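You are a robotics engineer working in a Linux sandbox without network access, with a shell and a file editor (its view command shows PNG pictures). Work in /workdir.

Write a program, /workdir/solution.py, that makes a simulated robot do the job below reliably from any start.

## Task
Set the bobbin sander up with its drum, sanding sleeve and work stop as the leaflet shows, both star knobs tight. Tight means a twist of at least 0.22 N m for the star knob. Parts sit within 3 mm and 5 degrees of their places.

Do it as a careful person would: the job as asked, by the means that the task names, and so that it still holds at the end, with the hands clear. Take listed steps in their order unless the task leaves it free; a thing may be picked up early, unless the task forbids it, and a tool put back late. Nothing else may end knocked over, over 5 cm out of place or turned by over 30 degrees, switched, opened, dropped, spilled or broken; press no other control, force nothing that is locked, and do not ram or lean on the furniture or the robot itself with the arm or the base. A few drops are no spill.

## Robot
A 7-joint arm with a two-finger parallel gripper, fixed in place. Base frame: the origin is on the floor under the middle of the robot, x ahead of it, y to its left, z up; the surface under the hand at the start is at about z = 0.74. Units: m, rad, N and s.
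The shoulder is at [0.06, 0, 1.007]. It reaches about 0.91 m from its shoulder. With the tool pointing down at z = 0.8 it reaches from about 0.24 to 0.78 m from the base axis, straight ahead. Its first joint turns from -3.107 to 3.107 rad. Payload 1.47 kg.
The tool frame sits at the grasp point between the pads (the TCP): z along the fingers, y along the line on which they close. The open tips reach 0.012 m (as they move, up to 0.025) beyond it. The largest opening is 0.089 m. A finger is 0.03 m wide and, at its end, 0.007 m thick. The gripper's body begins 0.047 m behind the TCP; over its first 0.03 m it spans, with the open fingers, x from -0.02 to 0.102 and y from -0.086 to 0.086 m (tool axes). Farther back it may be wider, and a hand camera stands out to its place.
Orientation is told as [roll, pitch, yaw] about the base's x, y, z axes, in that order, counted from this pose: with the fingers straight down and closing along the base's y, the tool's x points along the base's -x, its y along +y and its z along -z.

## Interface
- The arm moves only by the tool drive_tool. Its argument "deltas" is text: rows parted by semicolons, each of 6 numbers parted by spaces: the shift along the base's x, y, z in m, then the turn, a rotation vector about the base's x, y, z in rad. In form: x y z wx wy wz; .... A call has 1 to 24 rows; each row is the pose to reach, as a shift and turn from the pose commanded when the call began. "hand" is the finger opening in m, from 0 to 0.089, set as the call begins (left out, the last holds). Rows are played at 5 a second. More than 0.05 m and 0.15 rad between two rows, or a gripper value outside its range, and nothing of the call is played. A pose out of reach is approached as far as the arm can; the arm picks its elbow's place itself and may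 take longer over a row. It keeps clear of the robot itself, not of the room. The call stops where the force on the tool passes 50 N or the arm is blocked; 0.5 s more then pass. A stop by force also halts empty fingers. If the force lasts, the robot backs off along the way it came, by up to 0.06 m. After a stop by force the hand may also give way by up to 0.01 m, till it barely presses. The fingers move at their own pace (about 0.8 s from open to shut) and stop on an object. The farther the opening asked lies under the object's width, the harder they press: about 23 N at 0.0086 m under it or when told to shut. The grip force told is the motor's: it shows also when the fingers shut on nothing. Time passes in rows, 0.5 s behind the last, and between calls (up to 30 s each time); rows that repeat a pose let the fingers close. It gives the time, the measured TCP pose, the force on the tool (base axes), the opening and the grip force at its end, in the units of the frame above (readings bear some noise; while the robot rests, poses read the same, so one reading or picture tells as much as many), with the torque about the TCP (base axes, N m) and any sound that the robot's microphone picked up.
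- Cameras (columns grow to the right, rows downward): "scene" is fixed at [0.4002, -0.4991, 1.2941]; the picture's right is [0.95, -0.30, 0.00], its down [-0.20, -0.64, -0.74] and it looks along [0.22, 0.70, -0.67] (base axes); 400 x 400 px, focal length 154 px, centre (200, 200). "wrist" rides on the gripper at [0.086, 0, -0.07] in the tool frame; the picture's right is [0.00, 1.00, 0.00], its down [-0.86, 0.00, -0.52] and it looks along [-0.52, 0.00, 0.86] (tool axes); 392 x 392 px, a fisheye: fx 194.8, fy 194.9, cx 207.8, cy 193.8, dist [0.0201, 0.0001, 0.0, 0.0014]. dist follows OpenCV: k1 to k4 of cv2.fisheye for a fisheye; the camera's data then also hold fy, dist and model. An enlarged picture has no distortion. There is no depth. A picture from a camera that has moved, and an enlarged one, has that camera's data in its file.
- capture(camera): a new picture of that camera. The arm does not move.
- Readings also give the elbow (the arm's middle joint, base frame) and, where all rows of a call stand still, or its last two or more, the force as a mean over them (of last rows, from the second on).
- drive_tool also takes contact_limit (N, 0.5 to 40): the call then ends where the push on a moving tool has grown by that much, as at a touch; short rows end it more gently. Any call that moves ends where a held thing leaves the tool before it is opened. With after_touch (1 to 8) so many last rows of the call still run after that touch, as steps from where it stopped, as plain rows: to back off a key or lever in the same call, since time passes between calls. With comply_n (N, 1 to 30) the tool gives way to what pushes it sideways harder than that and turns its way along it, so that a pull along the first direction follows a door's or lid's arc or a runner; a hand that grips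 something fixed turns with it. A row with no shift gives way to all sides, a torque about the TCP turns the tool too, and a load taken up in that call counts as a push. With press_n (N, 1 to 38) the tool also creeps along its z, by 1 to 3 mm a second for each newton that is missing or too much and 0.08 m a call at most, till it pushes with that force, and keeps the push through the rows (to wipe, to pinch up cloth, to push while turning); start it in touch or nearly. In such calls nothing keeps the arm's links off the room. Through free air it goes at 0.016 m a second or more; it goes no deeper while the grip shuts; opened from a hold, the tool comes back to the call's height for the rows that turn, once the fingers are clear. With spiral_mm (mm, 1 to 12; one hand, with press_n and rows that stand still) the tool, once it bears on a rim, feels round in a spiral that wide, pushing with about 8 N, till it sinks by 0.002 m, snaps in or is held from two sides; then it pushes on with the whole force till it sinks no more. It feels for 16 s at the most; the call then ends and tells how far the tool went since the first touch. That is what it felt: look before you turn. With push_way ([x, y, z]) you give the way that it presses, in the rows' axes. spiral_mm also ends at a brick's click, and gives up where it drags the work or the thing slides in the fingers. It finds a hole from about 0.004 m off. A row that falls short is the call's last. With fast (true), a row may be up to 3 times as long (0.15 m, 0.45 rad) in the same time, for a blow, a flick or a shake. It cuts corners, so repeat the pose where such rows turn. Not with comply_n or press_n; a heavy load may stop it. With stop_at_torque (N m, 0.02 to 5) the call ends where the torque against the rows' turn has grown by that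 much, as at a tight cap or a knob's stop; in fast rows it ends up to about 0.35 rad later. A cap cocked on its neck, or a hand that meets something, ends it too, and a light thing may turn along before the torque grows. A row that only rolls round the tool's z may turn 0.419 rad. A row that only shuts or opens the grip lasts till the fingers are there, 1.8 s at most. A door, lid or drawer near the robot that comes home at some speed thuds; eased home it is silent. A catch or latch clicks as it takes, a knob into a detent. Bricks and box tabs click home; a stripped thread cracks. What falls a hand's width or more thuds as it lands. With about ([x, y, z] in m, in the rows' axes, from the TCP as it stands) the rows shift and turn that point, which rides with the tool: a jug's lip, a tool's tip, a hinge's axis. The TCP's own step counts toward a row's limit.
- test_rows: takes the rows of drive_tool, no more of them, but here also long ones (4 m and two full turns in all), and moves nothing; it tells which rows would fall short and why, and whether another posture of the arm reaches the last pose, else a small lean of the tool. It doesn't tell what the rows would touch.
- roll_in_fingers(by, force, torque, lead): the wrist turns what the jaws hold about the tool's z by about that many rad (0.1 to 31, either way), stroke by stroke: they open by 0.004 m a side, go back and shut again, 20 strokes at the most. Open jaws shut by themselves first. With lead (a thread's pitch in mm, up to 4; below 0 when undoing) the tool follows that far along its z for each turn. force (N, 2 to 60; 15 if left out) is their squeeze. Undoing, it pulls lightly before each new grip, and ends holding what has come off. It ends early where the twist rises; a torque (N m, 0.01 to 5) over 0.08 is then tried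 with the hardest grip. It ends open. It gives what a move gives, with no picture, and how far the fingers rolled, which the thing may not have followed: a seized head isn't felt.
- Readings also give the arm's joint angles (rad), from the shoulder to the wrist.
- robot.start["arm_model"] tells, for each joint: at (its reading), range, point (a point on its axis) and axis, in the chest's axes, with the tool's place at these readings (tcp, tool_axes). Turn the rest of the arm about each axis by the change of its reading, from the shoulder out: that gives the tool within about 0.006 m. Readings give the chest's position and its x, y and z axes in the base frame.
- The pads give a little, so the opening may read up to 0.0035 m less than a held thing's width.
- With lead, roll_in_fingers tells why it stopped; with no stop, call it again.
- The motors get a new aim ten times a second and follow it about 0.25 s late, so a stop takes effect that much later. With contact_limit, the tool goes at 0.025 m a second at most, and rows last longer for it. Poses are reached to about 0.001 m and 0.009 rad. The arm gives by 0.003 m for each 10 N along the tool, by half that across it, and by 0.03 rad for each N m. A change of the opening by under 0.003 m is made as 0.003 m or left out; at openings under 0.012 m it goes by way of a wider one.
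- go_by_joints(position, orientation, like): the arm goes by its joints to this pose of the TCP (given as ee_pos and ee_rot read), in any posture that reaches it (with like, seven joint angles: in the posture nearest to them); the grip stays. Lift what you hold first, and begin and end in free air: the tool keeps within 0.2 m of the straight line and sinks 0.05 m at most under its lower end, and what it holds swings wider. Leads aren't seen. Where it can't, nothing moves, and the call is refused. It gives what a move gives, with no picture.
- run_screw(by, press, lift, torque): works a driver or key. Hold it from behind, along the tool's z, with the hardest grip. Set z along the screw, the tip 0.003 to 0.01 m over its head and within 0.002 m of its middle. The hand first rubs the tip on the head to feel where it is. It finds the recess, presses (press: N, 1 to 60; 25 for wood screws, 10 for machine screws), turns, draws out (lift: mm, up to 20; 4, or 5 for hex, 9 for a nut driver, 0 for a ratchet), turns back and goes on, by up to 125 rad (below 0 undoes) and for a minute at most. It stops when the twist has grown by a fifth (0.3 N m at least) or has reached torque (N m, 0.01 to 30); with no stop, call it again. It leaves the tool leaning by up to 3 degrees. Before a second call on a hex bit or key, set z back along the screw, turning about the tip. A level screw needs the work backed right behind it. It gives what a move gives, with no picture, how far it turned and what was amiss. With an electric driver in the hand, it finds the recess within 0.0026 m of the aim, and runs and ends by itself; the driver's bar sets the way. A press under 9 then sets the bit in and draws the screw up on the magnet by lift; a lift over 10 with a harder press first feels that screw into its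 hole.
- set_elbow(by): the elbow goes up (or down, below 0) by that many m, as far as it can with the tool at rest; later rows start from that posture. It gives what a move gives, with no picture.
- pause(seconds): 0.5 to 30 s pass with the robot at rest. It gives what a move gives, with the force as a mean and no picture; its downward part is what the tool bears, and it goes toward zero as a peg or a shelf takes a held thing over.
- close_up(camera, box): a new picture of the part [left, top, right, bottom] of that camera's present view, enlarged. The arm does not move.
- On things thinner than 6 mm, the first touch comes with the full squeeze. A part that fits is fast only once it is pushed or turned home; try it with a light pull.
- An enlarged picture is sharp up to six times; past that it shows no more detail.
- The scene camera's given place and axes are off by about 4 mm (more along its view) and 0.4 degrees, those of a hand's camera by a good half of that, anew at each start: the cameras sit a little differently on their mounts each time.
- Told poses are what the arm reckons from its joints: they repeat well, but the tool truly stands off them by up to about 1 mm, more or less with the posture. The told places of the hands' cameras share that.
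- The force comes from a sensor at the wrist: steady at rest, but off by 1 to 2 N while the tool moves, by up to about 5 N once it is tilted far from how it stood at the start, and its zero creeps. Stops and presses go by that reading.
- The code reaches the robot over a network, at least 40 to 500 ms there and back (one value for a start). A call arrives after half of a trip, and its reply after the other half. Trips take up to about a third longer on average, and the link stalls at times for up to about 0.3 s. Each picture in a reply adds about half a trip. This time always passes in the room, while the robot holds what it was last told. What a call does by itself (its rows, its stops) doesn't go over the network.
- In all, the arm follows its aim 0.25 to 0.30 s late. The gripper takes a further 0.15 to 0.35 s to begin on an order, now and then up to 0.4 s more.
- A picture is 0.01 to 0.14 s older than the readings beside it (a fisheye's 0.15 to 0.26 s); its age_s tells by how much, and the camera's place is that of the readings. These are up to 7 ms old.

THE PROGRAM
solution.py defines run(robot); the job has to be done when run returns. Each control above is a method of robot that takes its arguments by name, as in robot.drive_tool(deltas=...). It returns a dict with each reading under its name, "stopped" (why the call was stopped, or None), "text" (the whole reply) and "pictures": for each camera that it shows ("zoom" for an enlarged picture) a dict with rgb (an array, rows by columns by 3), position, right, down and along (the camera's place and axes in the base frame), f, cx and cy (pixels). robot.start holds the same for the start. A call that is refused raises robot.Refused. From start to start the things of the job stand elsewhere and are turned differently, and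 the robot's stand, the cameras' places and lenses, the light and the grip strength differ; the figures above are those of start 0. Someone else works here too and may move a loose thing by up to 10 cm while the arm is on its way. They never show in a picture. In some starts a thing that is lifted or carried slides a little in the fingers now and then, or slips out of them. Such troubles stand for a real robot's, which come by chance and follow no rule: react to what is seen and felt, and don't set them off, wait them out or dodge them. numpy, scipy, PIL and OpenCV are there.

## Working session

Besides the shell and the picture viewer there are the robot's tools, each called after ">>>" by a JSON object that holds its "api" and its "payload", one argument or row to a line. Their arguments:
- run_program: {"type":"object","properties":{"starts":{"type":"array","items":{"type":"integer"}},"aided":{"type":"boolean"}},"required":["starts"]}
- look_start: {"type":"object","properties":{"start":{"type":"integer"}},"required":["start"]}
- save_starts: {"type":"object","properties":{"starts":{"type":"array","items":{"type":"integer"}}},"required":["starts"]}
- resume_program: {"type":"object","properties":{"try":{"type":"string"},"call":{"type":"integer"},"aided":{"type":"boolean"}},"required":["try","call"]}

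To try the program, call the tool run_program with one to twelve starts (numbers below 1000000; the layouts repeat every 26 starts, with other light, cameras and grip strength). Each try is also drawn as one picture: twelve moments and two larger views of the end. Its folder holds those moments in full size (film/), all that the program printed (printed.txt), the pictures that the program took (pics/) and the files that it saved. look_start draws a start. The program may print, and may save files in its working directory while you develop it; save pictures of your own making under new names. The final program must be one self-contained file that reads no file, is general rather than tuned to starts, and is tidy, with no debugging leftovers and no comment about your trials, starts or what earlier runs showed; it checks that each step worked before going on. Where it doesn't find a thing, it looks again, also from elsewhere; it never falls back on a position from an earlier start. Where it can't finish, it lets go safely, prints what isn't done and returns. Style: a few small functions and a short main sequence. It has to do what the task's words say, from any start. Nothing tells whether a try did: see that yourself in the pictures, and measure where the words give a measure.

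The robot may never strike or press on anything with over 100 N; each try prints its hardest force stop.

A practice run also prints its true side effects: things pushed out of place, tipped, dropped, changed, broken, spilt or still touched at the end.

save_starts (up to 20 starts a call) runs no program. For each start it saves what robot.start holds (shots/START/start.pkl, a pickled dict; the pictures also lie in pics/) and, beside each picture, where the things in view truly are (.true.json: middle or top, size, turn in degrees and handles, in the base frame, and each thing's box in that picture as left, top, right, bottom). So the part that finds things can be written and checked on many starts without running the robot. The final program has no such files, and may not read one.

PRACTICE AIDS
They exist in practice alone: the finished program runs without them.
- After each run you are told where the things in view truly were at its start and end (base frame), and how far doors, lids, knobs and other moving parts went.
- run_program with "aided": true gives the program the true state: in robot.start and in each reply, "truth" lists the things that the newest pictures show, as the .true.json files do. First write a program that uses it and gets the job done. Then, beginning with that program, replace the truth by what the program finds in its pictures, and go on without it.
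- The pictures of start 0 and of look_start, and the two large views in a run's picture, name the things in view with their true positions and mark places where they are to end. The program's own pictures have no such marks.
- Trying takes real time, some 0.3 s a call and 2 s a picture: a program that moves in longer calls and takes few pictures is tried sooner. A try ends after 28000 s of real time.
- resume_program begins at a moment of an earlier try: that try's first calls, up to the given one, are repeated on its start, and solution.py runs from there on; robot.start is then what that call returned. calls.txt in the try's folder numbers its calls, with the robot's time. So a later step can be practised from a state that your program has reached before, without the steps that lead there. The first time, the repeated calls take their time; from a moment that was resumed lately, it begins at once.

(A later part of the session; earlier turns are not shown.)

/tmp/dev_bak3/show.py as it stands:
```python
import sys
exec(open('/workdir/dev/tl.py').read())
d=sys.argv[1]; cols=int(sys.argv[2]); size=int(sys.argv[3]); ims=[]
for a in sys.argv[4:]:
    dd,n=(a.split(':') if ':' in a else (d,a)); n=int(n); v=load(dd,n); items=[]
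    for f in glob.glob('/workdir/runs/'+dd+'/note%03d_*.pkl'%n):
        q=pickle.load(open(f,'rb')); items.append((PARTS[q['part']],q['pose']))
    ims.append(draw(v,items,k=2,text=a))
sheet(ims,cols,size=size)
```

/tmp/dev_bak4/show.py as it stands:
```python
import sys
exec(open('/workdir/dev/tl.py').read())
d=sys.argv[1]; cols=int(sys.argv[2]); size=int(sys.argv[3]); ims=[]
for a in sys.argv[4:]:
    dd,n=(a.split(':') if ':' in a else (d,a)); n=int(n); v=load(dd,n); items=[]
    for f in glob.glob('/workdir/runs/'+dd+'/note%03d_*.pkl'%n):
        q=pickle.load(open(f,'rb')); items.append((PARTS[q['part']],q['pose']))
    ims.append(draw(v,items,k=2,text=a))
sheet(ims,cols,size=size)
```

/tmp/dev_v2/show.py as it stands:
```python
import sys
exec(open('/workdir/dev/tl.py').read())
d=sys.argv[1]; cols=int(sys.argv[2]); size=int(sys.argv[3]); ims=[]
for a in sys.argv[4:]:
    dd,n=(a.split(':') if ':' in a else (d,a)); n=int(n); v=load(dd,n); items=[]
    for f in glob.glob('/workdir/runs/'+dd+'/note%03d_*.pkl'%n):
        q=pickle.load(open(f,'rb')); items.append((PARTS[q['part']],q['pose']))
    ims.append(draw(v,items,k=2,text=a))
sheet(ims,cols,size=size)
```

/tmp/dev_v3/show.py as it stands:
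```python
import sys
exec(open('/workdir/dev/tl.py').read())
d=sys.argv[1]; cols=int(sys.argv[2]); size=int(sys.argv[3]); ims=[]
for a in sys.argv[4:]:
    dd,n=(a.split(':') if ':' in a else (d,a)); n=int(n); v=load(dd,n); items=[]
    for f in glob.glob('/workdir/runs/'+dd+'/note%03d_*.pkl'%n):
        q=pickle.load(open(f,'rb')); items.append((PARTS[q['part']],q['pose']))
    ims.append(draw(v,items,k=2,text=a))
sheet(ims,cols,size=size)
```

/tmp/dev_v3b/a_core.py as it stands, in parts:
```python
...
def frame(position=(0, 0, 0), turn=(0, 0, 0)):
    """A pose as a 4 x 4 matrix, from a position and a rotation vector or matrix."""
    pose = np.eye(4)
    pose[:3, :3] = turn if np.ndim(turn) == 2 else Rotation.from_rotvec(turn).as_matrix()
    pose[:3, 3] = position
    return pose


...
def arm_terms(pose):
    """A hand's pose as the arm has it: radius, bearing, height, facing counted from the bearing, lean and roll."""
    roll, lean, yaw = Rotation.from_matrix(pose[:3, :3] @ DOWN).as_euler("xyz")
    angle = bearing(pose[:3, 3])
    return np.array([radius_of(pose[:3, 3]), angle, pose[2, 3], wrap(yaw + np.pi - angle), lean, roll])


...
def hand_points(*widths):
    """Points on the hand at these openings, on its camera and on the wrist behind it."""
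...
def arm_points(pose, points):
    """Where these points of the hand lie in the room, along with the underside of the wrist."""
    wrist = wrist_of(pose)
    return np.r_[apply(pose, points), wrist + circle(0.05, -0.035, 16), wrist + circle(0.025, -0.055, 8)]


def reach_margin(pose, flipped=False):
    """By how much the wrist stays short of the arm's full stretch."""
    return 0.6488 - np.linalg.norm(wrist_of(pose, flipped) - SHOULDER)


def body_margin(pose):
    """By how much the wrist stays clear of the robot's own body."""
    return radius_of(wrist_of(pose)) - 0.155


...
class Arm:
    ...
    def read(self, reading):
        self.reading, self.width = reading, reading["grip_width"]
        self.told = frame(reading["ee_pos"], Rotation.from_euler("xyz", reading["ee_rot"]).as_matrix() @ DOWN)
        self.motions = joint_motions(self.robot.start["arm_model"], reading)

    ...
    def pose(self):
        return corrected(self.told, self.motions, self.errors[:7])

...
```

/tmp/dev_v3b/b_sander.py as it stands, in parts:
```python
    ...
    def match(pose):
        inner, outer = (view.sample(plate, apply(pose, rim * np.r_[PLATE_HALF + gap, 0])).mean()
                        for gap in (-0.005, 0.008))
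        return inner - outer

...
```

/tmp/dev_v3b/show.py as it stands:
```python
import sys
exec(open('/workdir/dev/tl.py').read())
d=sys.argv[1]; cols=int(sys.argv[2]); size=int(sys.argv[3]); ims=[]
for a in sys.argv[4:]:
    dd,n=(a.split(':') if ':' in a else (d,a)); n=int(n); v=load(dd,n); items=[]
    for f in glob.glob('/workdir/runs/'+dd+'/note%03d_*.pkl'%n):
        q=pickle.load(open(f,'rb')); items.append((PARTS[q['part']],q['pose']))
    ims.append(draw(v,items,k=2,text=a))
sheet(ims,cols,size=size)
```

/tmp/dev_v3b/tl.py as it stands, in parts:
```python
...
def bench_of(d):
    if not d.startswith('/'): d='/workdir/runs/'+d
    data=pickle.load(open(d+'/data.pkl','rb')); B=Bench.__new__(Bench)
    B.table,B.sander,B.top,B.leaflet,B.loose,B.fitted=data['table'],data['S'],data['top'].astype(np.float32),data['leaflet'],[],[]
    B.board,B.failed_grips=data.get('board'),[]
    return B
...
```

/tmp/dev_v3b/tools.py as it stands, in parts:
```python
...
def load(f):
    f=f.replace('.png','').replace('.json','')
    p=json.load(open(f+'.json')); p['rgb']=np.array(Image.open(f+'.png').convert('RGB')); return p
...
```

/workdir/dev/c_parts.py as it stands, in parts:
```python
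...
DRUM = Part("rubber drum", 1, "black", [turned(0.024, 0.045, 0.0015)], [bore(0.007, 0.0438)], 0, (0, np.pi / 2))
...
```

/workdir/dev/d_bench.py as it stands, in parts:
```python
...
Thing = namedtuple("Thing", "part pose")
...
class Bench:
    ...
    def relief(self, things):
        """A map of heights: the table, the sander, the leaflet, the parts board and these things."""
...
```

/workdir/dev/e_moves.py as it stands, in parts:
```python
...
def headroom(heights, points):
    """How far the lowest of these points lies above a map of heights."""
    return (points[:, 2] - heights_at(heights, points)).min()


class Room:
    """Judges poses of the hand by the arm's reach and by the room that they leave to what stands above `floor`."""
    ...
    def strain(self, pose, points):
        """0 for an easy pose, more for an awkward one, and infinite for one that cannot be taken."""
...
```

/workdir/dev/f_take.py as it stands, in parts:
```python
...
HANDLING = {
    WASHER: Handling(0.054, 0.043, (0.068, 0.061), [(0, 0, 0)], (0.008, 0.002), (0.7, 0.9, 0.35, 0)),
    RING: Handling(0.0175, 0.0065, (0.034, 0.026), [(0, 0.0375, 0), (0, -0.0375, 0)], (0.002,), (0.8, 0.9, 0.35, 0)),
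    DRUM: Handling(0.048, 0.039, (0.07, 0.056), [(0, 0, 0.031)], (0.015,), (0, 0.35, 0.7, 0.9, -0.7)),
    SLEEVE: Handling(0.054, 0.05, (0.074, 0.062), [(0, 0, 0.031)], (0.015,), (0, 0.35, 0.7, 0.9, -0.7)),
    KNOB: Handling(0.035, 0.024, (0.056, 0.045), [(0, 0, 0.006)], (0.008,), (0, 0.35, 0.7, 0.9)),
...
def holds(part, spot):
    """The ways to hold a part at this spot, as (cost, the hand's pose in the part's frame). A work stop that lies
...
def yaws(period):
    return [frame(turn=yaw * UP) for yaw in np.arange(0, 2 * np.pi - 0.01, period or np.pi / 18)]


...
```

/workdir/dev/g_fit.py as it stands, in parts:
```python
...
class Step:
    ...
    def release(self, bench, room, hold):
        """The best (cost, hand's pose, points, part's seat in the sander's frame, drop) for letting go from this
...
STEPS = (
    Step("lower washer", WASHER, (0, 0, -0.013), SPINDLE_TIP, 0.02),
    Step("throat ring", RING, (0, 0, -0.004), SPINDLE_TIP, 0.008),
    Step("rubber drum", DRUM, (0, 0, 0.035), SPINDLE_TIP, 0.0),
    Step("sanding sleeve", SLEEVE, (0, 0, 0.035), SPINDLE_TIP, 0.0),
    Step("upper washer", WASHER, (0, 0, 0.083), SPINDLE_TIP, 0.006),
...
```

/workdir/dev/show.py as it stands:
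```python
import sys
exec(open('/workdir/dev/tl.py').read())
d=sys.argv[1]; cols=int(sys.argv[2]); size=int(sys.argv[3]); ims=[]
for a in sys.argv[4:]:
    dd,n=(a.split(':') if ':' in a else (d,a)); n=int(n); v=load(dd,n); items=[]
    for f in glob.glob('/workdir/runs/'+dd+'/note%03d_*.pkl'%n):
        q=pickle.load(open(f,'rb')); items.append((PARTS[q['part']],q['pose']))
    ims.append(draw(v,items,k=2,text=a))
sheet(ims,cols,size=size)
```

```bash
cd /workdir; sed -n 92,130p runs/059_start35/log.txt | cut -c1-200; python3 dev/show.py 059_start35 3 500 66 70 71 2>&1 | tail -3
```

```text
  #55 drive {'hand': 0.0605, 'n': 6} t=113.8 p=[0.4956, 0.1147, 0.9098] r=[0.003, 0.709, -3.09] F=[-1.6, -1.4, 2.3] T=[0.16, 0.07, 0.15] w=0.0608 g=0.1 J=[0.1, -0.1, 0.5, 2.5, 1.7, -0.3, -1.3] mean fo
TROUBLE the lower washer was let go in practice
  #56 pause {'seconds': 0.5} t=114.9 p=[0.4956, 0.1147, 0.9098] r=[0.003, 0.709, -3.09] F=[-1.6, -1.4, 2.3] T=[0.15, 0.08, 0.14] w=0.0608 g=0.1 J=[0.1, -0.1, 0.5, 2.5, 1.7, -0.3, -1.3] mean force: [-1
  #57 capture
  #58 pause {'seconds': 0.5} t=116.3 p=[0.4956, 0.1147, 0.9098] r=[0.003, 0.707, -3.089] F=[-1.6, -1.4, 2.4] T=[0.14, 0.08, 0.15] w=0.0608 g=0.1 J=[0.1, -0.1, 0.5, 2.5, 1.7, -0.3, -1.3] mean force: [-
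  #59 capture
    NOTE drum washer [0.498, 0.115, 0.769] tilt 0
    NOTE drum washer [0.498, 0.115, 0.769] tilt 0
  #60 drive {'n': 2} t=118.0 p=[0.4953, 0.1141, 0.9728] r=[0.003, 0.709, -3.089] F=[-1.6, -1.4, 2.6] T=[0.15, 0.1, 0.14] w=0.0608 g=0.0 J=[0.2, -0.1, 0.3, 2.2, 2.5, -0.4, -2.2] 
  #61 drive {'hand': 0.089, 'n': 7} t=120.1 p=[0.496, 0.1151, 1.1007] r=[-0.005, 0.691, -2.888] F=[-1.4, -1.3, 2.5] T=[0.1, 0.11, 0.11] w=0.089 g=0.0 J=[0.7, -0.2, -0.4, 1.9, 3.0, -0.8, -3.0] 
  #62 go_by {} t=124.5 p=[0.4661, 0.1076, 1.0998] r=[-0.005, 0.349, -2.882] F=[-0.8, -0.6, 1.5] T=[0.06, -0.02, 0.02] w=0.089 g=0.1 J=[0.2, -0.5, 0.0, 2.2, 0.0, 1.0, -0.0] 
  #63 drive {'hand': 0.089, 'n': 9} t=127.0 p=[0.5551, 0.1106, 0.9319] r=[0.005, -0.002, -2.922] F=[-0.3, 0.1, 0.4] T=[-0.03, -0.04, 0.01] w=0.089 g=0.0 J=[0.2, 0.2, 0.0, 2.0, -0.0, 1.0, 0.0] 
  #64 pause {'seconds': 0.5} t=128.2 p=[0.5545, 0.1107, 0.9318] r=[0.005, -0.002, -2.92] F=[-0.3, 0.0, -0.1] T=[-0.01, -0.04, 0.02] w=0.089 g=0.0 J=[0.2, 0.2, 0.0, 2.0, -0.0, 1.0, 0.0] mean force: [-0
  #65 pause {'seconds': 0.5} t=129.4 p=[0.5546, 0.1107, 0.9317] r=[0.005, -0.002, -2.92] F=[-0.4, 0.0, -0.1] T=[-0.01, -0.06, 0.02] w=0.089 g=0.0 J=[0.2, 0.2, 0.0, 2.0, -0.0, 1.0, 0.0] mean force: [-0
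  #66 capture
  #67 close_up
    check washer @67 [0.554  0.1114 0.7544] q=0.21 tilt=[ 0. -0.] off=[-0.2  0.1  1.1] rot=[ 0.  0. -0.] | true [0.498, 0.115, 0.769] tilt 0 yaw -167.0 err=[ 56.   -3.6 -14.6]
    colour 0.11
  #68 drive {'hand': 0.089, 'n': 8} t=132.2 p=[0.5547, 0.1107, 0.9314] r=[0.0, 0.003, -2.322] F=[-0.1, 0.1, 0.0] T=[-0.01, 0.0, 0.01] w=0.089 g=0.0 J=[0.2, 0.2, 0.0, 2.0, -0.0, 1.0, -0.6] 
  #69 pause {'seconds': 0.5} t=133.4 p=[0.5547, 0.1108, 0.9314] r=[0.0, 0.003, -2.322] F=[-0.1, 0.1, 0.0] T=[-0.01, 0.0, 0.01] w=0.089 g=0.0 J=[0.2, 0.2, 0.0, 2.0, -0.0, 1.0, -0.6] mean force: [-0.17,
  #70 capture
  #71 close_up
    check washer @71 [0.5545 0.1115 0.7516] q=0.16 tilt=[-0. -0.] off=[ 0.2  0.3 -1.4] rot=[ 0. -0.  0.] | true [0.498, 0.115, 0.769] tilt 0 yaw -167.0 err=[ 56.5  -3.5 -17.4]
    colour 0.17
    spot sanding sleeve [0.5269 0.349  0.767 ] -0.0 0.58 0.3
    spot star knob [0.3609 0.0721 0.7535] 1.0 0.9 1.0
    spot washer [0.4959 0.1162 0.769 ] 1.0 0.57 0.5
    spot washer [ 0.4708 -0.0041  0.769 ] 1.0 0.52 0.35
    hold washer 0.0 [0.5519 0.8602 0.7831 0.3616 0.7    0.    ] (0.068,) 0.296
  #72 drive {'hand': 0.089, 'n': 20} t=140.5 p=[0.4511, 0.3802, 0.887] r=[-0.003, 0.602, -1.979] F=[-0.4, -0.7, 2.3] T=[-0.07, 0.04, 0.01] w=0.089 g=0.0 J=[0.3, 0.2, 0.5, 2.3, 0.9, 0.2, -1.2] 
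  #73 drive {'hand': 0.089, 'n': 4} t=142.1 p=[0.421, 0.4187, 0.8791] r=[0.0, 0.703, -1.92] F=[-0.3, -0.7, 2.4] T=[-0.13, 0.07, 0.01] w=0.089 g=0.1 J=[0.3, 0.2, 0.7, 2.3, 1.3, 0.1, -1.6] 
  #74 pause {'seconds': 0.5} t=143.2 p=[0.4211, 0.4184, 0.879] r=[0.0, 0.703, -1.921] F=[-0.3, -0.9, 2.4] T=[-0.13, 0.07, 0.0] w=0.089 g=0.1 J=[0.3, 0.2, 0.7, 2.3, 1.3, 0.1, -1.6] mean force: [-0.31, 
  #75 pause {'seconds': 0.5} t=144.4 p=[0.4211, 0.4184, 0.879] r=[0.0, 0.703, -1.921] F=[-0.3, -0.7, 2.4] T=[-0.15, 0.07, 0.01] w=0.089 g=0.0 J=[0.3, 0.2, 0.7, 2.3, 1.3, 0.1, -1.6] mean force: [-0.31,
  #76 capture
    spot star knob [0.4121 0.4248 0.7535] 1.0 0.53 0.28
    spot star knob [0.4129 0.4307 0.7555] 0.45 0.52 0.33
    spot washer [0.4208 0.4209 0.7638] 1.0 0.88 0.77
  #77 close_up
    close washer @77 [0.4208 0.4207 0.765 ] q=0.86 tilt=[0. 0.] | true [0.422, 0.42, 0.765] tilt 0 yaw -111.0 err=[-1.2  0.7  0. ]
```

```bash
cd /workdir; cat dev/tl.py dev/show.py; cat /tmp/atest.py; cat /tmp/holdtest.py
```

```text
import pickle,glob,json,os,re,time
from PIL import Image, ImageDraw
_src=''.join(open('/workdir/dev/'+f).read() for f in sorted(os.listdir('/workdir/dev')) if re.match(r'[a-y]_.*\.py$',f))
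exec(compile(_src,'src','exec'))
np.set_printoptions(precision=2,suppress=True,linewidth=200)
CAMT=None
def loadpic(f):
    p=json.load(open(f[:-4]+'.json')); p['rgb']=np.array(Image.open(f).convert('RGB')); return p
def runviews(d):
    """views of a run in order, with readings and truth"""
    fs=[f for f in sorted(glob.glob(d+'/pics/*.png'),key=lambda f:int(os.path.basename(f).split('_')[0])) if not os.path.basename(f).startswith('000')]
    ps=sorted(glob.glob(d+'/pic*.pkl'),key=lambda f:int(re.findall(r'(\d+)\.pkl',f)[0])); data=pickle.load(open(d+'/data.pkl','rb')); out={}
    assert len(fs)==len(ps),(len(fs),len(ps))
    for f,p in zip(fs,ps):
        q=pickle.load(open(p,'rb')); r=q['reading']
        H=frame(r['ee_pos'],Rotation.from_euler('xyz',r['ee_rot']).as_matrix()@DOWN)
        v=View(loadpic(f),data['mount'],H,r['grip_width']); v.truth=q['truth']; v.file=f; v.call=int(re.findall(r'(\d+)\.pkl',p)[0])
        out[int(os.path.basename(f).split('_')[0])]=v
    return out,data
NAMES={'drum washer':WASHER,'throat ring':RING,'rubber drum':DRUM,'sanding sleeve':SLEEVE,'star knob':KNOB,'work stop':STOP}
def tpose(t): return frame(t['centre'],np.radians(t['yaw']+(90 if t['name']=='work stop' else 0))*UP)
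def draw(v,items,k=2,text=''):
    im=Image.fromarray(v.rgb.astype(np.uint8)).resize((len(v.rgb)*k,)*2,Image.BICUBIC); D=ImageDraw.Draw(im)
    for part,pose,*c in items:
        p,n=contour(v,part,pose)
        for u in v.project(apply(pose,p))*k: D.rectangle([u[0]-.5,u[1]-.5,u[0]+.5,u[1]+.5],fill=c[0] if c else (0,255,0))
    D.text((2,2),text,fill=(255,255,0)); return im
def sheet(ims,cols,f='/tmp/a.png',size=None):
    if size: ims=[i.resize((size,size),Image.LANCZOS) for i in ims]
    w=ims[0].size[0]; M=Image.new('RGB',(w*cols,w*((len(ims)+cols-1)//cols)))
    for i,im in enumerate(ims): M.paste(im,(i%cols*w,i//cols*w))
    M.save(f)
def tilt(T): return np.degrees(T[:2,2])
def hand_from(p):
    axes=np.array([p['right'],p['down'],p['along']]).T
    cam=frame([0.086,0,-0.07],Rotation.from_matrix(np.array([[0,1,0],[-0.857,0,-0.515],[-0.515,0,0.857]]).T).as_matrix())
    return frame(p['position'],Rotation.from_matrix(axes).as_matrix())@inverse(cam)
def views006(s):
    d=f'/workdir/runs/006_start{s}'; data=pickle.load(open(d+'/data.pkl','rb')); out=[]
    for f in sorted(glob.glob(d+'/pics/*_wrist.png'))[1:]:
        p=loadpic(f); v=View(p,data['mount'],hand_from(p),0.0887); v.file=f; out.append(v)
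    return out,data

def heading(pose): return np.arctan2(-pose[0, 1], pose[1, 1])
def L(*a): pass
def D(*a,**k): pass
def load(d,n):
    """view number n of a run"""
    if not d.startswith('/'): d='/workdir/runs/'+d
    q=pickle.load(open(d+'/pic%03d.pkl'%n,'rb')); r=q['reading']; p=q['pic']; p['rgb']=cv2.imdecode(p['rgb'],1)
    data=pickle.load(open(d+'/data.pkl','rb')) if os.path.exists(d+'/data.pkl') else dict(mount=np.eye(4))
    import types
    model=data.get('model') or pickle.load(open('/workdir/shots/0/start.pkl','rb'))['arm_model']
    arm=Arm(types.SimpleNamespace(start=dict(r,arm_model=model)))
    if q['camera']=='wrist': arm.errors=data['errors'] if 'errors' in data else np.r_[np.zeros(7),data['mount'][:3,3],Rotation.from_matrix(data['mount'][:3,:3]).as_rotvec()]
    v=View(p,arm); v.truth=q['truth']; v.data=data; v.reading=r
    return v
def bench_of(d):
    if not d.startswith('/'): d='/workdir/runs/'+d
    data=pickle.load(open(d+'/data.pkl','rb')); B=Bench.__new__(Bench)
    B.table,B.sander,B.top,B.leaflet,B.loose,B.fitted=data['table'],data['S'],data['top'].astype(np.float32),data['leaflet'],[],[]
    B.board,B.failed_grips=data.get('board'),[]
    return B
PARTS={p.name:p for p in LOOSE}
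def final_view(run,n,B,errors,width=0.0887):
    """picture n of a run of the tidy program, with the camera's mount from `errors`"""
    import types
    f=glob.glob(f'/workdir/runs/{run}/pics/{n:03d}_*.png')[0]; p=loadpic(f)
    arm=types.SimpleNamespace(told=hand_from(p) if p.get('model') else hand_from(loadpic(glob.glob(f'/workdir/runs/{run}/pics/{n-1:03d}_*.png')[0])),motions=np.zeros((7,6)),width=width,errors=errors)
    return View(p,arm)
import sys
exec(open('/workdir/dev/tl.py').read())
d=sys.argv[1]; cols=int(sys.argv[2]); size=int(sys.argv[3]); ims=[]
for a in sys.argv[4:]:
    dd,n=(a.split(':') if ':' in a else (d,a)); n=int(n); v=load(dd,n); items=[]
    for f in glob.glob('/workdir/runs/'+dd+'/note%03d_*.pkl'%n):
        q=pickle.load(open(f,'rb')); items.append((PARTS[q['part']],q['pose']))
    ims.append(draw(v,items,k=2,text=a))
sheet(ims,cols,size=size)
import sys
src=open('/workdir/dev/tl.py').read().replace("/workdir/dev",sys.argv[1]); exec(src)
np.set_printoptions(precision=3,suppress=True)
LOG=[]
def L(*a): LOG.append(a)
from collections import Counter
res=Counter()
for r in sys.argv[2:]:
    d='/workdir/runs/'+r; B=bench_of(r); seen_keys=set()
    for f in sorted(glob.glob(d+'/pic*.pkl'),key=lambda f:int(re.findall(r'(\d+)\.pkl',f)[0])):
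        n=int(re.findall(r'(\d+)\.pkl',f)[0])
        q=pickle.load(open(f,'rb'))
        if q['camera']!='wrist' or q['pic'].get('model')!='fisheye' or q['reading']['grip_width']<0.085 or n<28 or not q['truth']: continue
        key=(tuple(np.round(q['reading']['ee_pos'],2)),tuple(sorted(tuple(np.round(t['centre'],2)) for t in q['truth'])))
        if key in seen_keys: continue
        seen_keys.add(key)
        v=load(r,n)
        last=-1
        for i,s in enumerate(STEPS):
            seat=B.sander@s.seat
            if any(NAMES.get(t['name']) is s.part and np.linalg.norm(t['centre']-seat[:3,3])<0.011 for t in v.truth): last=i
        B.fitted=[Thing(s.part,B.sander@s.seat) for s in STEPS[:last+1]]
        if last>=7: continue
        found=B.spot(v); res['n']+=1
        for name,part in NAMES.items():
            if not B.left(part): continue
            got=[t for t in found if t.part is part]
            true=[t for t in v.truth if t['name']==name]
            for g in got:
                t=min(true,key=lambda t:np.linalg.norm(g.pose[:3,3]-t['centre'])) if true else None
                e=np.linalg.norm(g.pose[:3,3]-t['centre']) if t else 9
                if e>0.025: res[name,'false']+=1; print('FALSE',name,r,n,g.pose[:3,3],round(g.pose[2,2],1),'in sander',apply(inverse(B.sander),g.pose[:3,3]),last,[a[3:] for a in LOG if a[1]==part.name and np.allclose(a[2],g.pose[:3,3])][-1:])
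                elif part is STOP and abs(abs(g.pose[2,2])-abs(np.cos(np.radians(t['tilt']))))>0.5: res[name,'tilt']+=1; print('TILT',r,n,g.pose[:3,3],t['centre'],t['tilt'],[a[3:] for a in LOG if a[1]==part.name])
                else: res[name,'hit']+=1
            for t in true:
                if any(np.linalg.norm(p[:3,3]-t['centre'])<0.012 for k,p in B.fitted): continue
                if in_sight(v,np.array(t['centre'])) and not any(np.linalg.norm(g.pose[:3,3]-t['centre'])<0.025 for g in got):
                    res[name,'miss']+=1; print('miss',name,r,n,t['centre'],t['tilt'],apply(inverse(B.sander),t['centre']))
        LOG.clear(); sys.stdout.flush()
print(sorted(res.items(),key=str))
exec(open('/workdir/dev/tl.py').read())
rng=np.random.default_rng(0)
base=HANDLING[STOP]
variants={'now':base,'far':base._replace(points=base.points+[(0.03,0,0),(0.055,0,0)]),'far2':base._replace(points=base.points+[(0.03,0,0),(0.06,0,0),(-0.064,0,0)])}
from collections import Counter
res=Counter()
cases=[('054_start23',0.04,-0.052,-6),('057_start23',0.022,0.048,-12),('054_start24',-0.029,0.055,None)][:2]
for r in ['057_start20','057_start22','057_start23','057_start24','057_start26','057_start27']:
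    k=0; B=bench_of(r); B.fitted=[Thing(s.part,B.sander@s.seat) for s in STEPS[:6]]
    H=B.relief(B.fitted)
    while k<12:
        x,y,yaw=rng.uniform(-0.07,0.07),rng.uniform(-0.11,0.11),rng.normal(0,25)
        pose=B.sander@frame((x,y,0.011),np.radians(yaw)*UP)
        pts=apply(pose,grid(np.linspace(-.07,.07,36),np.linspace(-.019,.019,11),[-0.011]))
        if headroom(H,pts)<-0.001: continue
        cases.append((r,x,y,yaw)); k+=1
for r,x,y,yaw in cases:
    B=bench_of(r); B.fitted=[Thing(s.part,B.sander@s.seat) for s in STEPS[:6]]
    pose=B.sander@frame((x,y,0.011),np.radians(yaw)*UP); out=[]
    for name,v in variants.items():
        HANDLING[STOP]=v
        g=choose_hold(B,Thing(STOP,pose),STEPS[6]); res[name]+=g is None
        out.append(None if g is None else (round((inverse(g.part)@g.hand)[0,3],3),round(arm_terms(g.hand)[4],2)))
        if g is not None and name=='now': break
    if out[0] is None: print(r,np.round([x,y,yaw],3).tolist(),out,flush=True)
print(len(cases),res)
```

View /tmp/a.png

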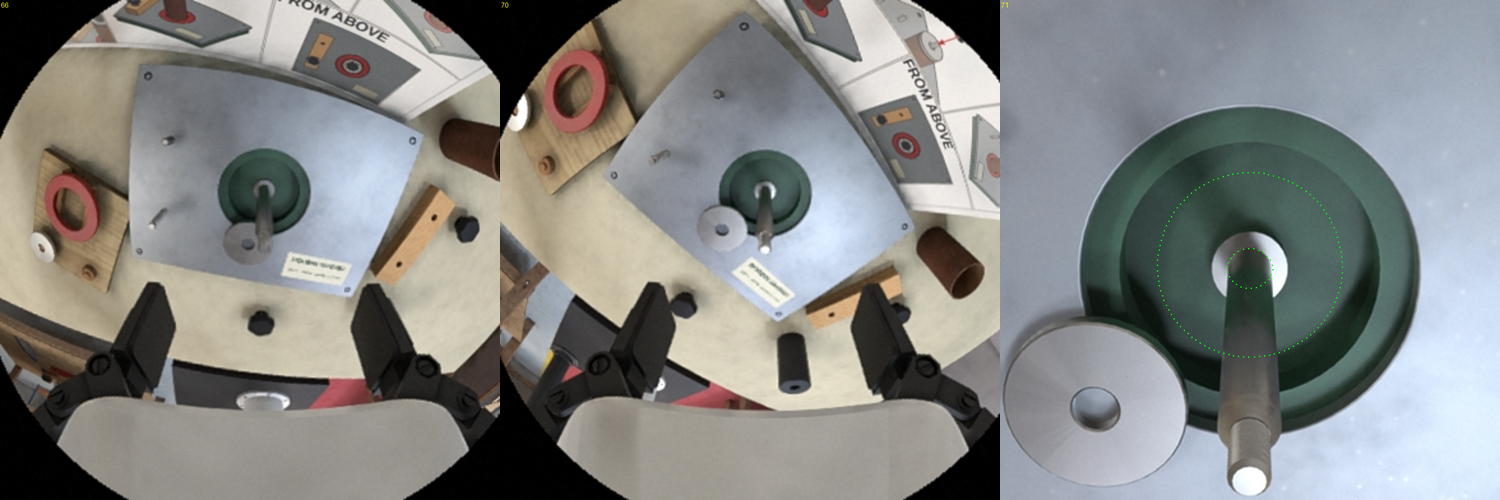

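```bash
cd /workdir; ls -d runs/05[5-9]* | tr '\n' ' '; cat > /tmp/wstat.py <<'E'
import sys,re,glob,pickle,numpy as np
rows=[]
for d in sorted(glob.glob('/workdir/runs/05[4-9]_*')):
    try: lines=open(d+'/log.txt').read().split('\n')
    except Exception: continue
    n=None
    for l in lines:
        m=re.match(r'  #(\d+) capture',l)
        if m: n=int(m.group(1))
        m=re.match(r'    spot washer \[(.*)\] \S+ (\S+) (\S+)',l)
        if m and n and n>28:
            p=np.array(m.group(1).split(),float)
            if abs(p[2]-0.769)>0.0008: continue
            q=pickle.load(open(d+'/pic%03d.pkl'%n,'rb'))
            if not q['truth']: continue
            ts=[np.linalg.norm(t['centre']-p) for t in q['truth'] if t['name']=='drum washer']
            rows.append((bool(ts) and min(ts)<0.012,float(m.group(2)),float(m.group(3)),d[-11:],n,round(q['reading']['ee_pos'][2],2)))
T=[r for r in rows if r[0]]; F=[r for r in rows if not r[0]]
print('true',len(T)); [print(round(r[1]+r[2],2),r) for r in sorted(T,key=lambda r:r[1]+r[2])]
print('false',len(F)); [print(round(r[1]+r[2],2),r) for r in sorted(F,key=lambda r:-r[1]-r[2])[:25]]
E
python3 /tmp/wstat.py
```

```text
runs/055_start22 runs/056_start27 runs/057_start20 runs/057_start22 runs/057_start23 runs/057_start24 runs/057_start26 runs/057_start27 runs/058_start20 runs/058_start23 runs/058_start26 runs/058_start28 runs/058_start31 runs/058_start35 runs/059_start28 runs/059_start29 runs/059_start30 runs/059_start31 runs/059_start32 runs/059_start33 runs/059_start34 runs/059_start35 true 27
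0.99 (np.True_, 0.6, 0.39, '059_start35', 482, 0.88)
1.07 (np.True_, 0.57, 0.5, '059_start35', 70, 0.93)
1.07 (np.True_, 0.56, 0.51, '059_start35', 465, 0.93)
1.09 (np.True_, 0.55, 0.54, '054_start25', 293, 0.88)
1.09 (np.True_, 0.55, 0.54, '059_start35', 520, 0.93)
1.09 (np.True_, 0.56, 0.53, '059_start35', 574, 0.93)
1.1 (np.True_, 0.58, 0.52, '059_start35', 470, 1.06)
1.11 (np.True_, 0.56, 0.55, '059_start35', 453, 0.93)
1.12 (np.True_, 0.56, 0.56, '059_start35', 547, 0.93)
1.14 (np.True_, 0.57, 0.57, '059_start35', 603, 0.93)
1.17 (np.True_, 0.5, 0.67, '059_start35', 478, 1.06)
1.19 (np.True_, 0.51, 0.68, '059_start35', 495, 1.06)
1.2 (np.True_, 0.59, 0.61, '059_start35', 488, 1.06)
1.22 (np.True_, 0.63, 0.59, '054_start27', 378, 0.88)
1.24 (np.True_, 0.63, 0.61, '059_start34', 74, 0.93)
1.28 (np.True_, 0.66, 0.62, '059_start34', 39, 1.06)
1.29 (np.True_, 0.66, 0.63, '059_start34', 79, 0.88)
1.35 (np.True_, 0.59, 0.76, '054_start25', 288, 0.93)
1.37 (np.True_, 0.66, 0.71, '054_start25', 68, 0.93)
1.39 (np.True_, 0.63, 0.76, '059_start30', 266, 0.93)
1.4 (np.True_, 0.68, 0.72, '054_start25', 73, 0.88)
1.4 (np.True_, 0.62, 0.78, '059_start30', 64, 0.93)
1.56 (np.True_, 0.76, 0.8, '054_start21', 139, 1.06)
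1.61 (np.True_, 0.84, 0.77, '057_start27', 39, 1.06)
1.65 (np.True_, 0.72, 0.93, '054_start27', 373, 0.93)
1.69 (np.True_, 0.79, 0.9, '054_start20', 99, 0.88)
1.69 (np.True_, 0.84, 0.85, '054_start27', 37, 1.06)
false 538
1.18 (np.False_, 0.61, 0.57, '057_start22', 37, 1.06)
1.16 (np.False_, 0.62, 0.54, '054_start22', 105, 1.06)
1.15 (np.False_, 0.63, 0.52, '054_start22', 206, 1.06)
1.08 (np.False_, 0.59, 0.49, '058_start31', 157, 0.88)
1.07 (np.False_, 0.62, 0.45, '054_start22', 38, 1.06)
1.05 (np.False_, 0.54, 0.51, '057_start20', 38, 1.06)
1.05 (np.False_, 0.53, 0.52, '058_start20', 40, 1.06)
1.05 (np.False_, 0.53, 0.52, '059_start33', 137, 1.06)
1.05 (np.False_, 0.67, 0.38, '059_start33', 235, 0.89)
1.04 (np.False_, 0.58, 0.46, '058_start20', 417, 0.88)
1.03 (np.False_, 0.52, 0.51, '054_start27', 37, 1.06)
1.03 (np.False_, 0.56, 0.47, '058_start20', 40, 1.06)
1.03 (np.False_, 0.65, 0.38, '058_start20', 261, 1.06)
1.03 (np.False_, 0.64, 0.39, '058_start20', 296, 1.06)
1.03 (np.False_, 0.63, 0.4, '058_start23', 255, 0.93)
1.03 (np.False_, 0.61, 0.42, '058_start28', 239, 1.06)
1.02 (np.False_, 0.57, 0.45, '054_start23', 292, 1.06)
1.02 (np.False_, 0.55, 0.47, '057_start24', 39, 1.06)
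1.02 (np.False_, 0.54, 0.48, '058_start20', 372, 1.06)
1.02 (np.False_, 0.63, 0.39, '058_start35', 284, 1.06)
1.01 (np.False_, 0.54, 0.47, '054_start20', 37, 1.06)
1.01 (np.False_, 0.57, 0.44, '054_start21', 36, 1.06)
1.01 (np.False_, 0.56, 0.45, '054_start24', 37, 1.06)
1.01 (np.False_, 0.59, 0.42, '054_start26', 319, 1.06)
1.01 (np.False_, 0.56, 0.45, '057_start20', 38, 1.06)
```

```bash
cd /workdir; grep -n -v '^  #' runs/059_start29/log.txt | grep -v 'spot \|colour' | sed -n '/STEP rubber/,$p' | cut -c1-200 | head -70
```

```text
289:STEP rubber drum
290:    hold rubber drum 0.7 [ 0.7327 -0.3231  0.828  -0.0259  0.3501 -0.    ] (0.07,) 0.072
299:    close rubber drum @197 [ 0.7594 -0.2335  0.785 ] q=0.83 tilt=[ 0.  -0.1] | true [0.76, -0.233, 0.785] tilt 0 yaw -102.0 err=[-0.6 -0.5  0. ]
300:    hold rubber drum 0.7 [ 0.733  -0.3222  0.828  -0.0273  0.3492 -0.0013] (0.07,) 0.071
306:    between rubber drum @202 [ 0.7596 -0.2336  0.7851] q=0.81 tilt=[ 0.  -0.1] | true [0.76, -0.233, 0.785] tilt 0 yaw -102.0 err=[-0.4 -0.6  0.1]
311:    DROP rubber drum at [ 0.734  -0.1696  0.8306] of 4 20
313:TROUBLE the rubber drum was let go in practice
318:    NOTE rubber drum [0.725, -0.244, 0.764] tilt 90
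319:    NOTE rubber drum [0.725, -0.244, 0.764] tilt 90
325:    check rubber drum @216 [0.6075 0.0098 0.801 ] q=0.18 tilt=[-0.3  0. ] off=[ 2.3 -0.   0.1] rot=[-0.  -0.3  0. ] | true [0.725, -0.244, 0.764] tilt 90 yaw 10.0 err=[-117.5  253.8   37. ]
331:    check rubber drum @220 [0.6077 0.011  0.8029] q=0.17 tilt=[-0.3 -0.2] off=[2.7 1.3 1.6] rot=[ 0.2 -0.3  0. ] | true [0.725, -0.244, 0.764] tilt 90 yaw 10.0 err=[-117.3  255.    38.9]
345:    hold rubber drum 9.5 [ 0.707  -0.3504  0.7761  2.0942 -0.0708 -0.    ] (0.07,) 0.026
357:    close rubber drum @230 [ 0.7249 -0.2437  0.764 ] q=0.87 tilt=[-9.3 56.5] | true [0.725, -0.244, 0.764] tilt 90 yaw 10.0 err=[-0.1  0.3  0. ]
358:    hold rubber drum 9.5 [ 0.7078 -0.3504  0.7762  2.0842 -0.0697 -0.0001] (0.07,) 0.025
364:    between rubber drum @235 [ 0.725  -0.2434  0.764 ] q=0.90 tilt=[-9.4 56.5] | true [0.725, -0.244, 0.764] tilt 90 yaw 10.0 err=[0.  0.6 0. ]
368:TROUBLE the rubber drum needs another hold
374:    NOTE rubber drum [0.725, -0.243, 0.778] tilt 90
375:    NOTE rubber drum [0.725, -0.243, 0.778] tilt 90
378:    setdown [ 0.5113 -0.9522  0.7802  0.0796 -0.0708  0.    ] 62.83185307179586 [ 0.356 -0.416  0.764]
384:    NOTE rubber drum [0.356, -0.416, 0.78] tilt 90
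385:    NOTE rubber drum [0.356, -0.416, 0.78] tilt 90
392:    NOTE rubber drum [0.356, -0.415, 0.764] tilt 90
393:    NOTE rubber drum [0.356, -0.415, 0.764] tilt 90
399:    NOTE rubber drum [0.357, -0.415, 0.763] tilt 90
400:    NOTE rubber drum [0.357, -0.415, 0.763] tilt 90
407:    check rubber drum @267 [0.6075 0.0101 0.8009] q=0.19 tilt=[-0.3  0. ] off=[ 2.3  0.2 -0.1] rot=[-0.  -0.3 -0. ] | true [0.357, -0.415, 0.763] tilt 90 yaw -140.0 err=[250.5 425.1  37.9]
413:    check rubber drum @271 [0.6077 0.0111 0.8031] q=0.21 tilt=[-0.3 -0.2] off=[2.5 1.2 2.3] rot=[ 0.2 -0.3  0. ] | true [0.357, -0.415, 0.763] tilt 90 yaw -140.0 err=[250.7 426.1  40.1]
415:    hold rubber drum 9.5 [ 0.5113 -0.9522  0.7762  0.0796 -0.0708  0.    ] (0.07,) 0.195
424:    close rubber drum @277 [ 0.3566 -0.4161  0.764 ] q=0.87 tilt=[-36.7  44. ] | true [0.357, -0.415, 0.763] tilt 90 yaw -140.0 err=[-0.4 -1.1  1. ]
425:    hold rubber drum 9.5 [ 0.5118 -0.9514  0.7762  0.0748 -0.0711 -0.0004] (0.07,) 0.195
432:    between rubber drum @283 [ 0.357  -0.4168  0.7641] q=0.87 tilt=[ 36.7 -44. ] | true [0.357, -0.415, 0.763] tilt 90 yaw -140.0 err=[ 0.  -1.8  1.1]
436:TROUBLE the rubber drum needs another hold
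442:    NOTE rubber drum [0.355, -0.415, 0.776] tilt 90
443:    NOTE rubber drum [0.355, -0.415, 0.776] tilt 90
445:    setdown [ 0.5113 -0.9522  0.7802  0.0796 -0.0708  0.    ] 62.83185307179586 [ 0.356 -0.416  0.764]
451:    NOTE rubber drum [0.355, -0.415, 0.779] tilt 90
452:    NOTE rubber drum [0.355, -0.415, 0.779] tilt 90
458:    NOTE rubber drum [0.355, -0.415, 0.764] tilt 90
459:    NOTE rubber drum [0.355, -0.415, 0.764] tilt 90
465:    NOTE rubber drum [0.356, -0.414, 0.763] tilt 90
466:    NOTE rubber drum [0.356, -0.414, 0.763] tilt 90
474:    check rubber drum @314 [0.6077 0.0101 0.8014] q=0.18 tilt=[-0.3  0. ] off=[2.4 0.2 0.4] rot=[-0.  -0.3 -0. ] | true [0.356, -0.414, 0.763] tilt 90 yaw -140.0 err=[251.7 424.1  38.4]
480:    check rubber drum @318 [0.6076 0.0113 0.8032] q=0.17 tilt=[-0.3 -0.1] off=[2.5 1.6 2.1] rot=[ 0.1 -0.3  0. ] | true [0.356, -0.414, 0.763] tilt 90 yaw -140.0 err=[251.6 425.3  40.2]
482:    hold rubber drum 9.5 [ 0.5113 -0.9522  0.7762  0.0796 -0.0708  0.    ] (0.07,) 0.195
491:    close rubber drum @324 [ 0.3556 -0.4152  0.764 ] q=0.86 tilt=[-36.5  44.2] | true [0.356, -0.414, 0.763] tilt 90 yaw -140.0 err=[-0.4 -1.2  1. ]
492:    hold rubber drum 9.5 [ 0.5104 -0.9519  0.7762  0.072  -0.0709  0.    ] (0.07,) 0.196
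499:    between rubber drum @330 [ 0.3558 -0.4158  0.7641] q=0.88 tilt=[ 36.5 -44.1] | true [0.356, -0.414, 0.763] tilt 90 yaw -140.0 err=[-0.2 -1.8  1.1]
503:TROUBLE the rubber drum needs another hold
509:    NOTE rubber drum [0.355, -0.415, 0.777] tilt 90
510:    NOTE rubber drum [0.355, -0.415, 0.777] tilt 90
512:    setdown [ 0.5113 -0.9522  0.7802  0.0796 -0.0708  0.    ] 62.83185307179586 [ 0.356 -0.416  0.764]
517:    NOTE rubber drum [0.356, -0.416, 0.779] tilt 90
518:    NOTE rubber drum [0.356, -0.416, 0.779] tilt 90
524:    NOTE rubber drum [0.356, -0.415, 0.763] tilt 90
525:    NOTE rubber drum [0.356, -0.415, 0.763] tilt 90
531:    NOTE rubber drum [0.355, -0.415, 0.763] tilt 90
532:    NOTE rubber drum [0.355, -0.415, 0.763] tilt 90
540:    check rubber drum @360 [0.6073 0.0094 0.8013] q=0.18 tilt=[-0.3  0.1] off=[ 2.3 -0.2  0.5] rot=[-0.1 -0.3  0. ] | true [0.355, -0.415, 0.763] tilt 90 yaw -140.0 err=[252.3 424.4  38.3]
546:    check rubber drum @364 [0.6076 0.0113 0.8031] q=0.17 tilt=[-0.4 -0.2] off=[2.5 1.6 2.2] rot=[ 0.2 -0.4  0. ] | true [0.355, -0.415, 0.763] tilt 90 yaw -140.0 err=[252.6 426.3  40.1]
548:    hold rubber drum 9.5 [ 0.5113 -0.9522  0.7762  0.0796 -0.0708  0.    ] (0.07,) 0.195
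557:    close rubber drum @370 [ 0.3555 -0.4156  0.764 ] q=0.87 tilt=[-37.   43.8] | true [0.355, -0.415, 0.763] tilt 90 yaw -140.0 err=[ 0.5 -0.6  1. ]
558:    hold rubber drum 9.5 [ 0.5108 -0.9525  0.7762  0.083  -0.0709 -0.0003] (0.07,) 0.196
565:    between rubber drum @376 [ 0.3557 -0.4165  0.7641] q=0.87 tilt=[ 37.  -43.8] | true [0.355, -0.415, 0.763] tilt 90 yaw -140.0 err=[ 0.7 -1.5  1.1]
569:TROUBLE the rubber drum needs another hold
575:    NOTE rubber drum [0.355, -0.416, 0.777] tilt 90
576:    NOTE rubber drum [0.355, -0.416, 0.777] tilt 90
578:    setdown [ 0.5113 -0.9522  0.7802  0.0796 -0.0708  0.    ] 62.83185307179586 [ 0.356 -0.416  0.764]
584:    NOTE rubber drum [0.355, -0.415, 0.779] tilt 90
585:    NOTE rubber drum [0.355, -0.415, 0.779] tilt 90
591:    NOTE rubber drum [0.355, -0.415, 0.764] tilt 90
```

```bash
cd /workdir; cat > /tmp/h.py <<'E'
exec(open('/workdir/dev/tl.py').read())
B=bench_of('059_start29'); B.fitted=[Thing(s.part,B.sander@s.seat) for s in STEPS[:2]]
q=pickle.load(open('runs/059_start29/note277_close.pkl','rb')); pose=q['pose']
v=load('059_start29',276)
for t in load('059_start29',266).truth or []: print(t['name'],t['centre'])
print(B.sander[:3,3],B.board)
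part=DRUM; way=HANDLING[part]; step=STEPS[2]
room=Room(B.relief(B.fitted),0.74); at=step.room(B,B.fitted)
ends = [pose, pose @ frame(turn=(np.pi, 0, 0))]
sides = [end @ yaw for end in ends for yaw in yaws(0)]
sides = [side for side in sides if abs(side[2, 1]) < min(abs(other[2, 1]) for other in sides) + 0.12]
for cost,hold in holds(part,pose[:3,3]):
    f=step.release(B,at,hold)
    print('hold lean',round(arm_terms(hold)[4],2),cost,f and f[0])
    for side in sides:
        h=side@hold
        if h[2,2]<-0.55:
            print('   ',arm_terms(h),round(reach_margin(h),3),round(body_margin(h),3),round(headroom(room.tight,arm_points(h,hand_points(way.width,0.07))),4),room.strain(h,hand_points(way.width,0.07)))
E
python3 /tmp/h.py
```

```text
drum washer [0.416, 0.299, 0.765]
throat ring [0.605, 0.01, 0.762]
rubber drum [0.357, -0.415, 0.763]
sanding sleeve [0.351, -0.28, 0.785]
drum washer [0.605, 0.01, 0.753]
work stop [0.604, -0.212, 0.751]
star knob [0.606, -0.333, 0.753]
star knob [0.495, -0.307, 0.753]
leaflet [0.853, 0.109, 0.873]
parts board [0.481, 0.274, 0.753]
[0.61 0.01 0.77] [[ 0.29  0.96  0.    0.48]
 [-0.96  0.29  0.    0.27]
 [ 0.    0.    1.    0.74]
 [ 0.    0.    0.    1.  ]]
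hold lean 0.0 0.0 0.0
hold lean 0.35 0.7 0.0
hold lean 0.7 1.4 0.0
    [ 0.47 -0.96  0.77 -3.06 -0.87  0.  ] 0.382 0.076 -0.0167 inf
    [ 0.55 -0.95  0.77  0.07 -0.87 -0.  ] -0.046 0.539 -0.0168 inf
hold lean 0.9 2.0999999999999996 0.0
    [ 0.47 -0.96  0.77 -3.06 -0.67  0.  ] 0.377 0.101 0.0006 inf
    [ 0.55 -0.95  0.77  0.07 -0.67 -0.  ] 0.001 0.492 0.0006 inf
hold lean -0.7 2.8 None
    [ 0.47 -0.96  0.77  0.08  0.87 -0.  ] 0.382 0.076 0.0021 0.0013264195595350508
    [ 0.55 -0.95  0.77 -3.07  0.87  0.  ] -0.046 0.539 0.0021 inf
hold lean 1.5 3.5 None
    [ 0.51 -0.95  0.78 -3.07 -0.07  0.  ] 0.232 0.262 0.0122 inf
    [ 0.51 -0.95  0.78  0.07 -0.07 -0.  ] 0.195 0.299 0.0122 0.0011177194455111396
```

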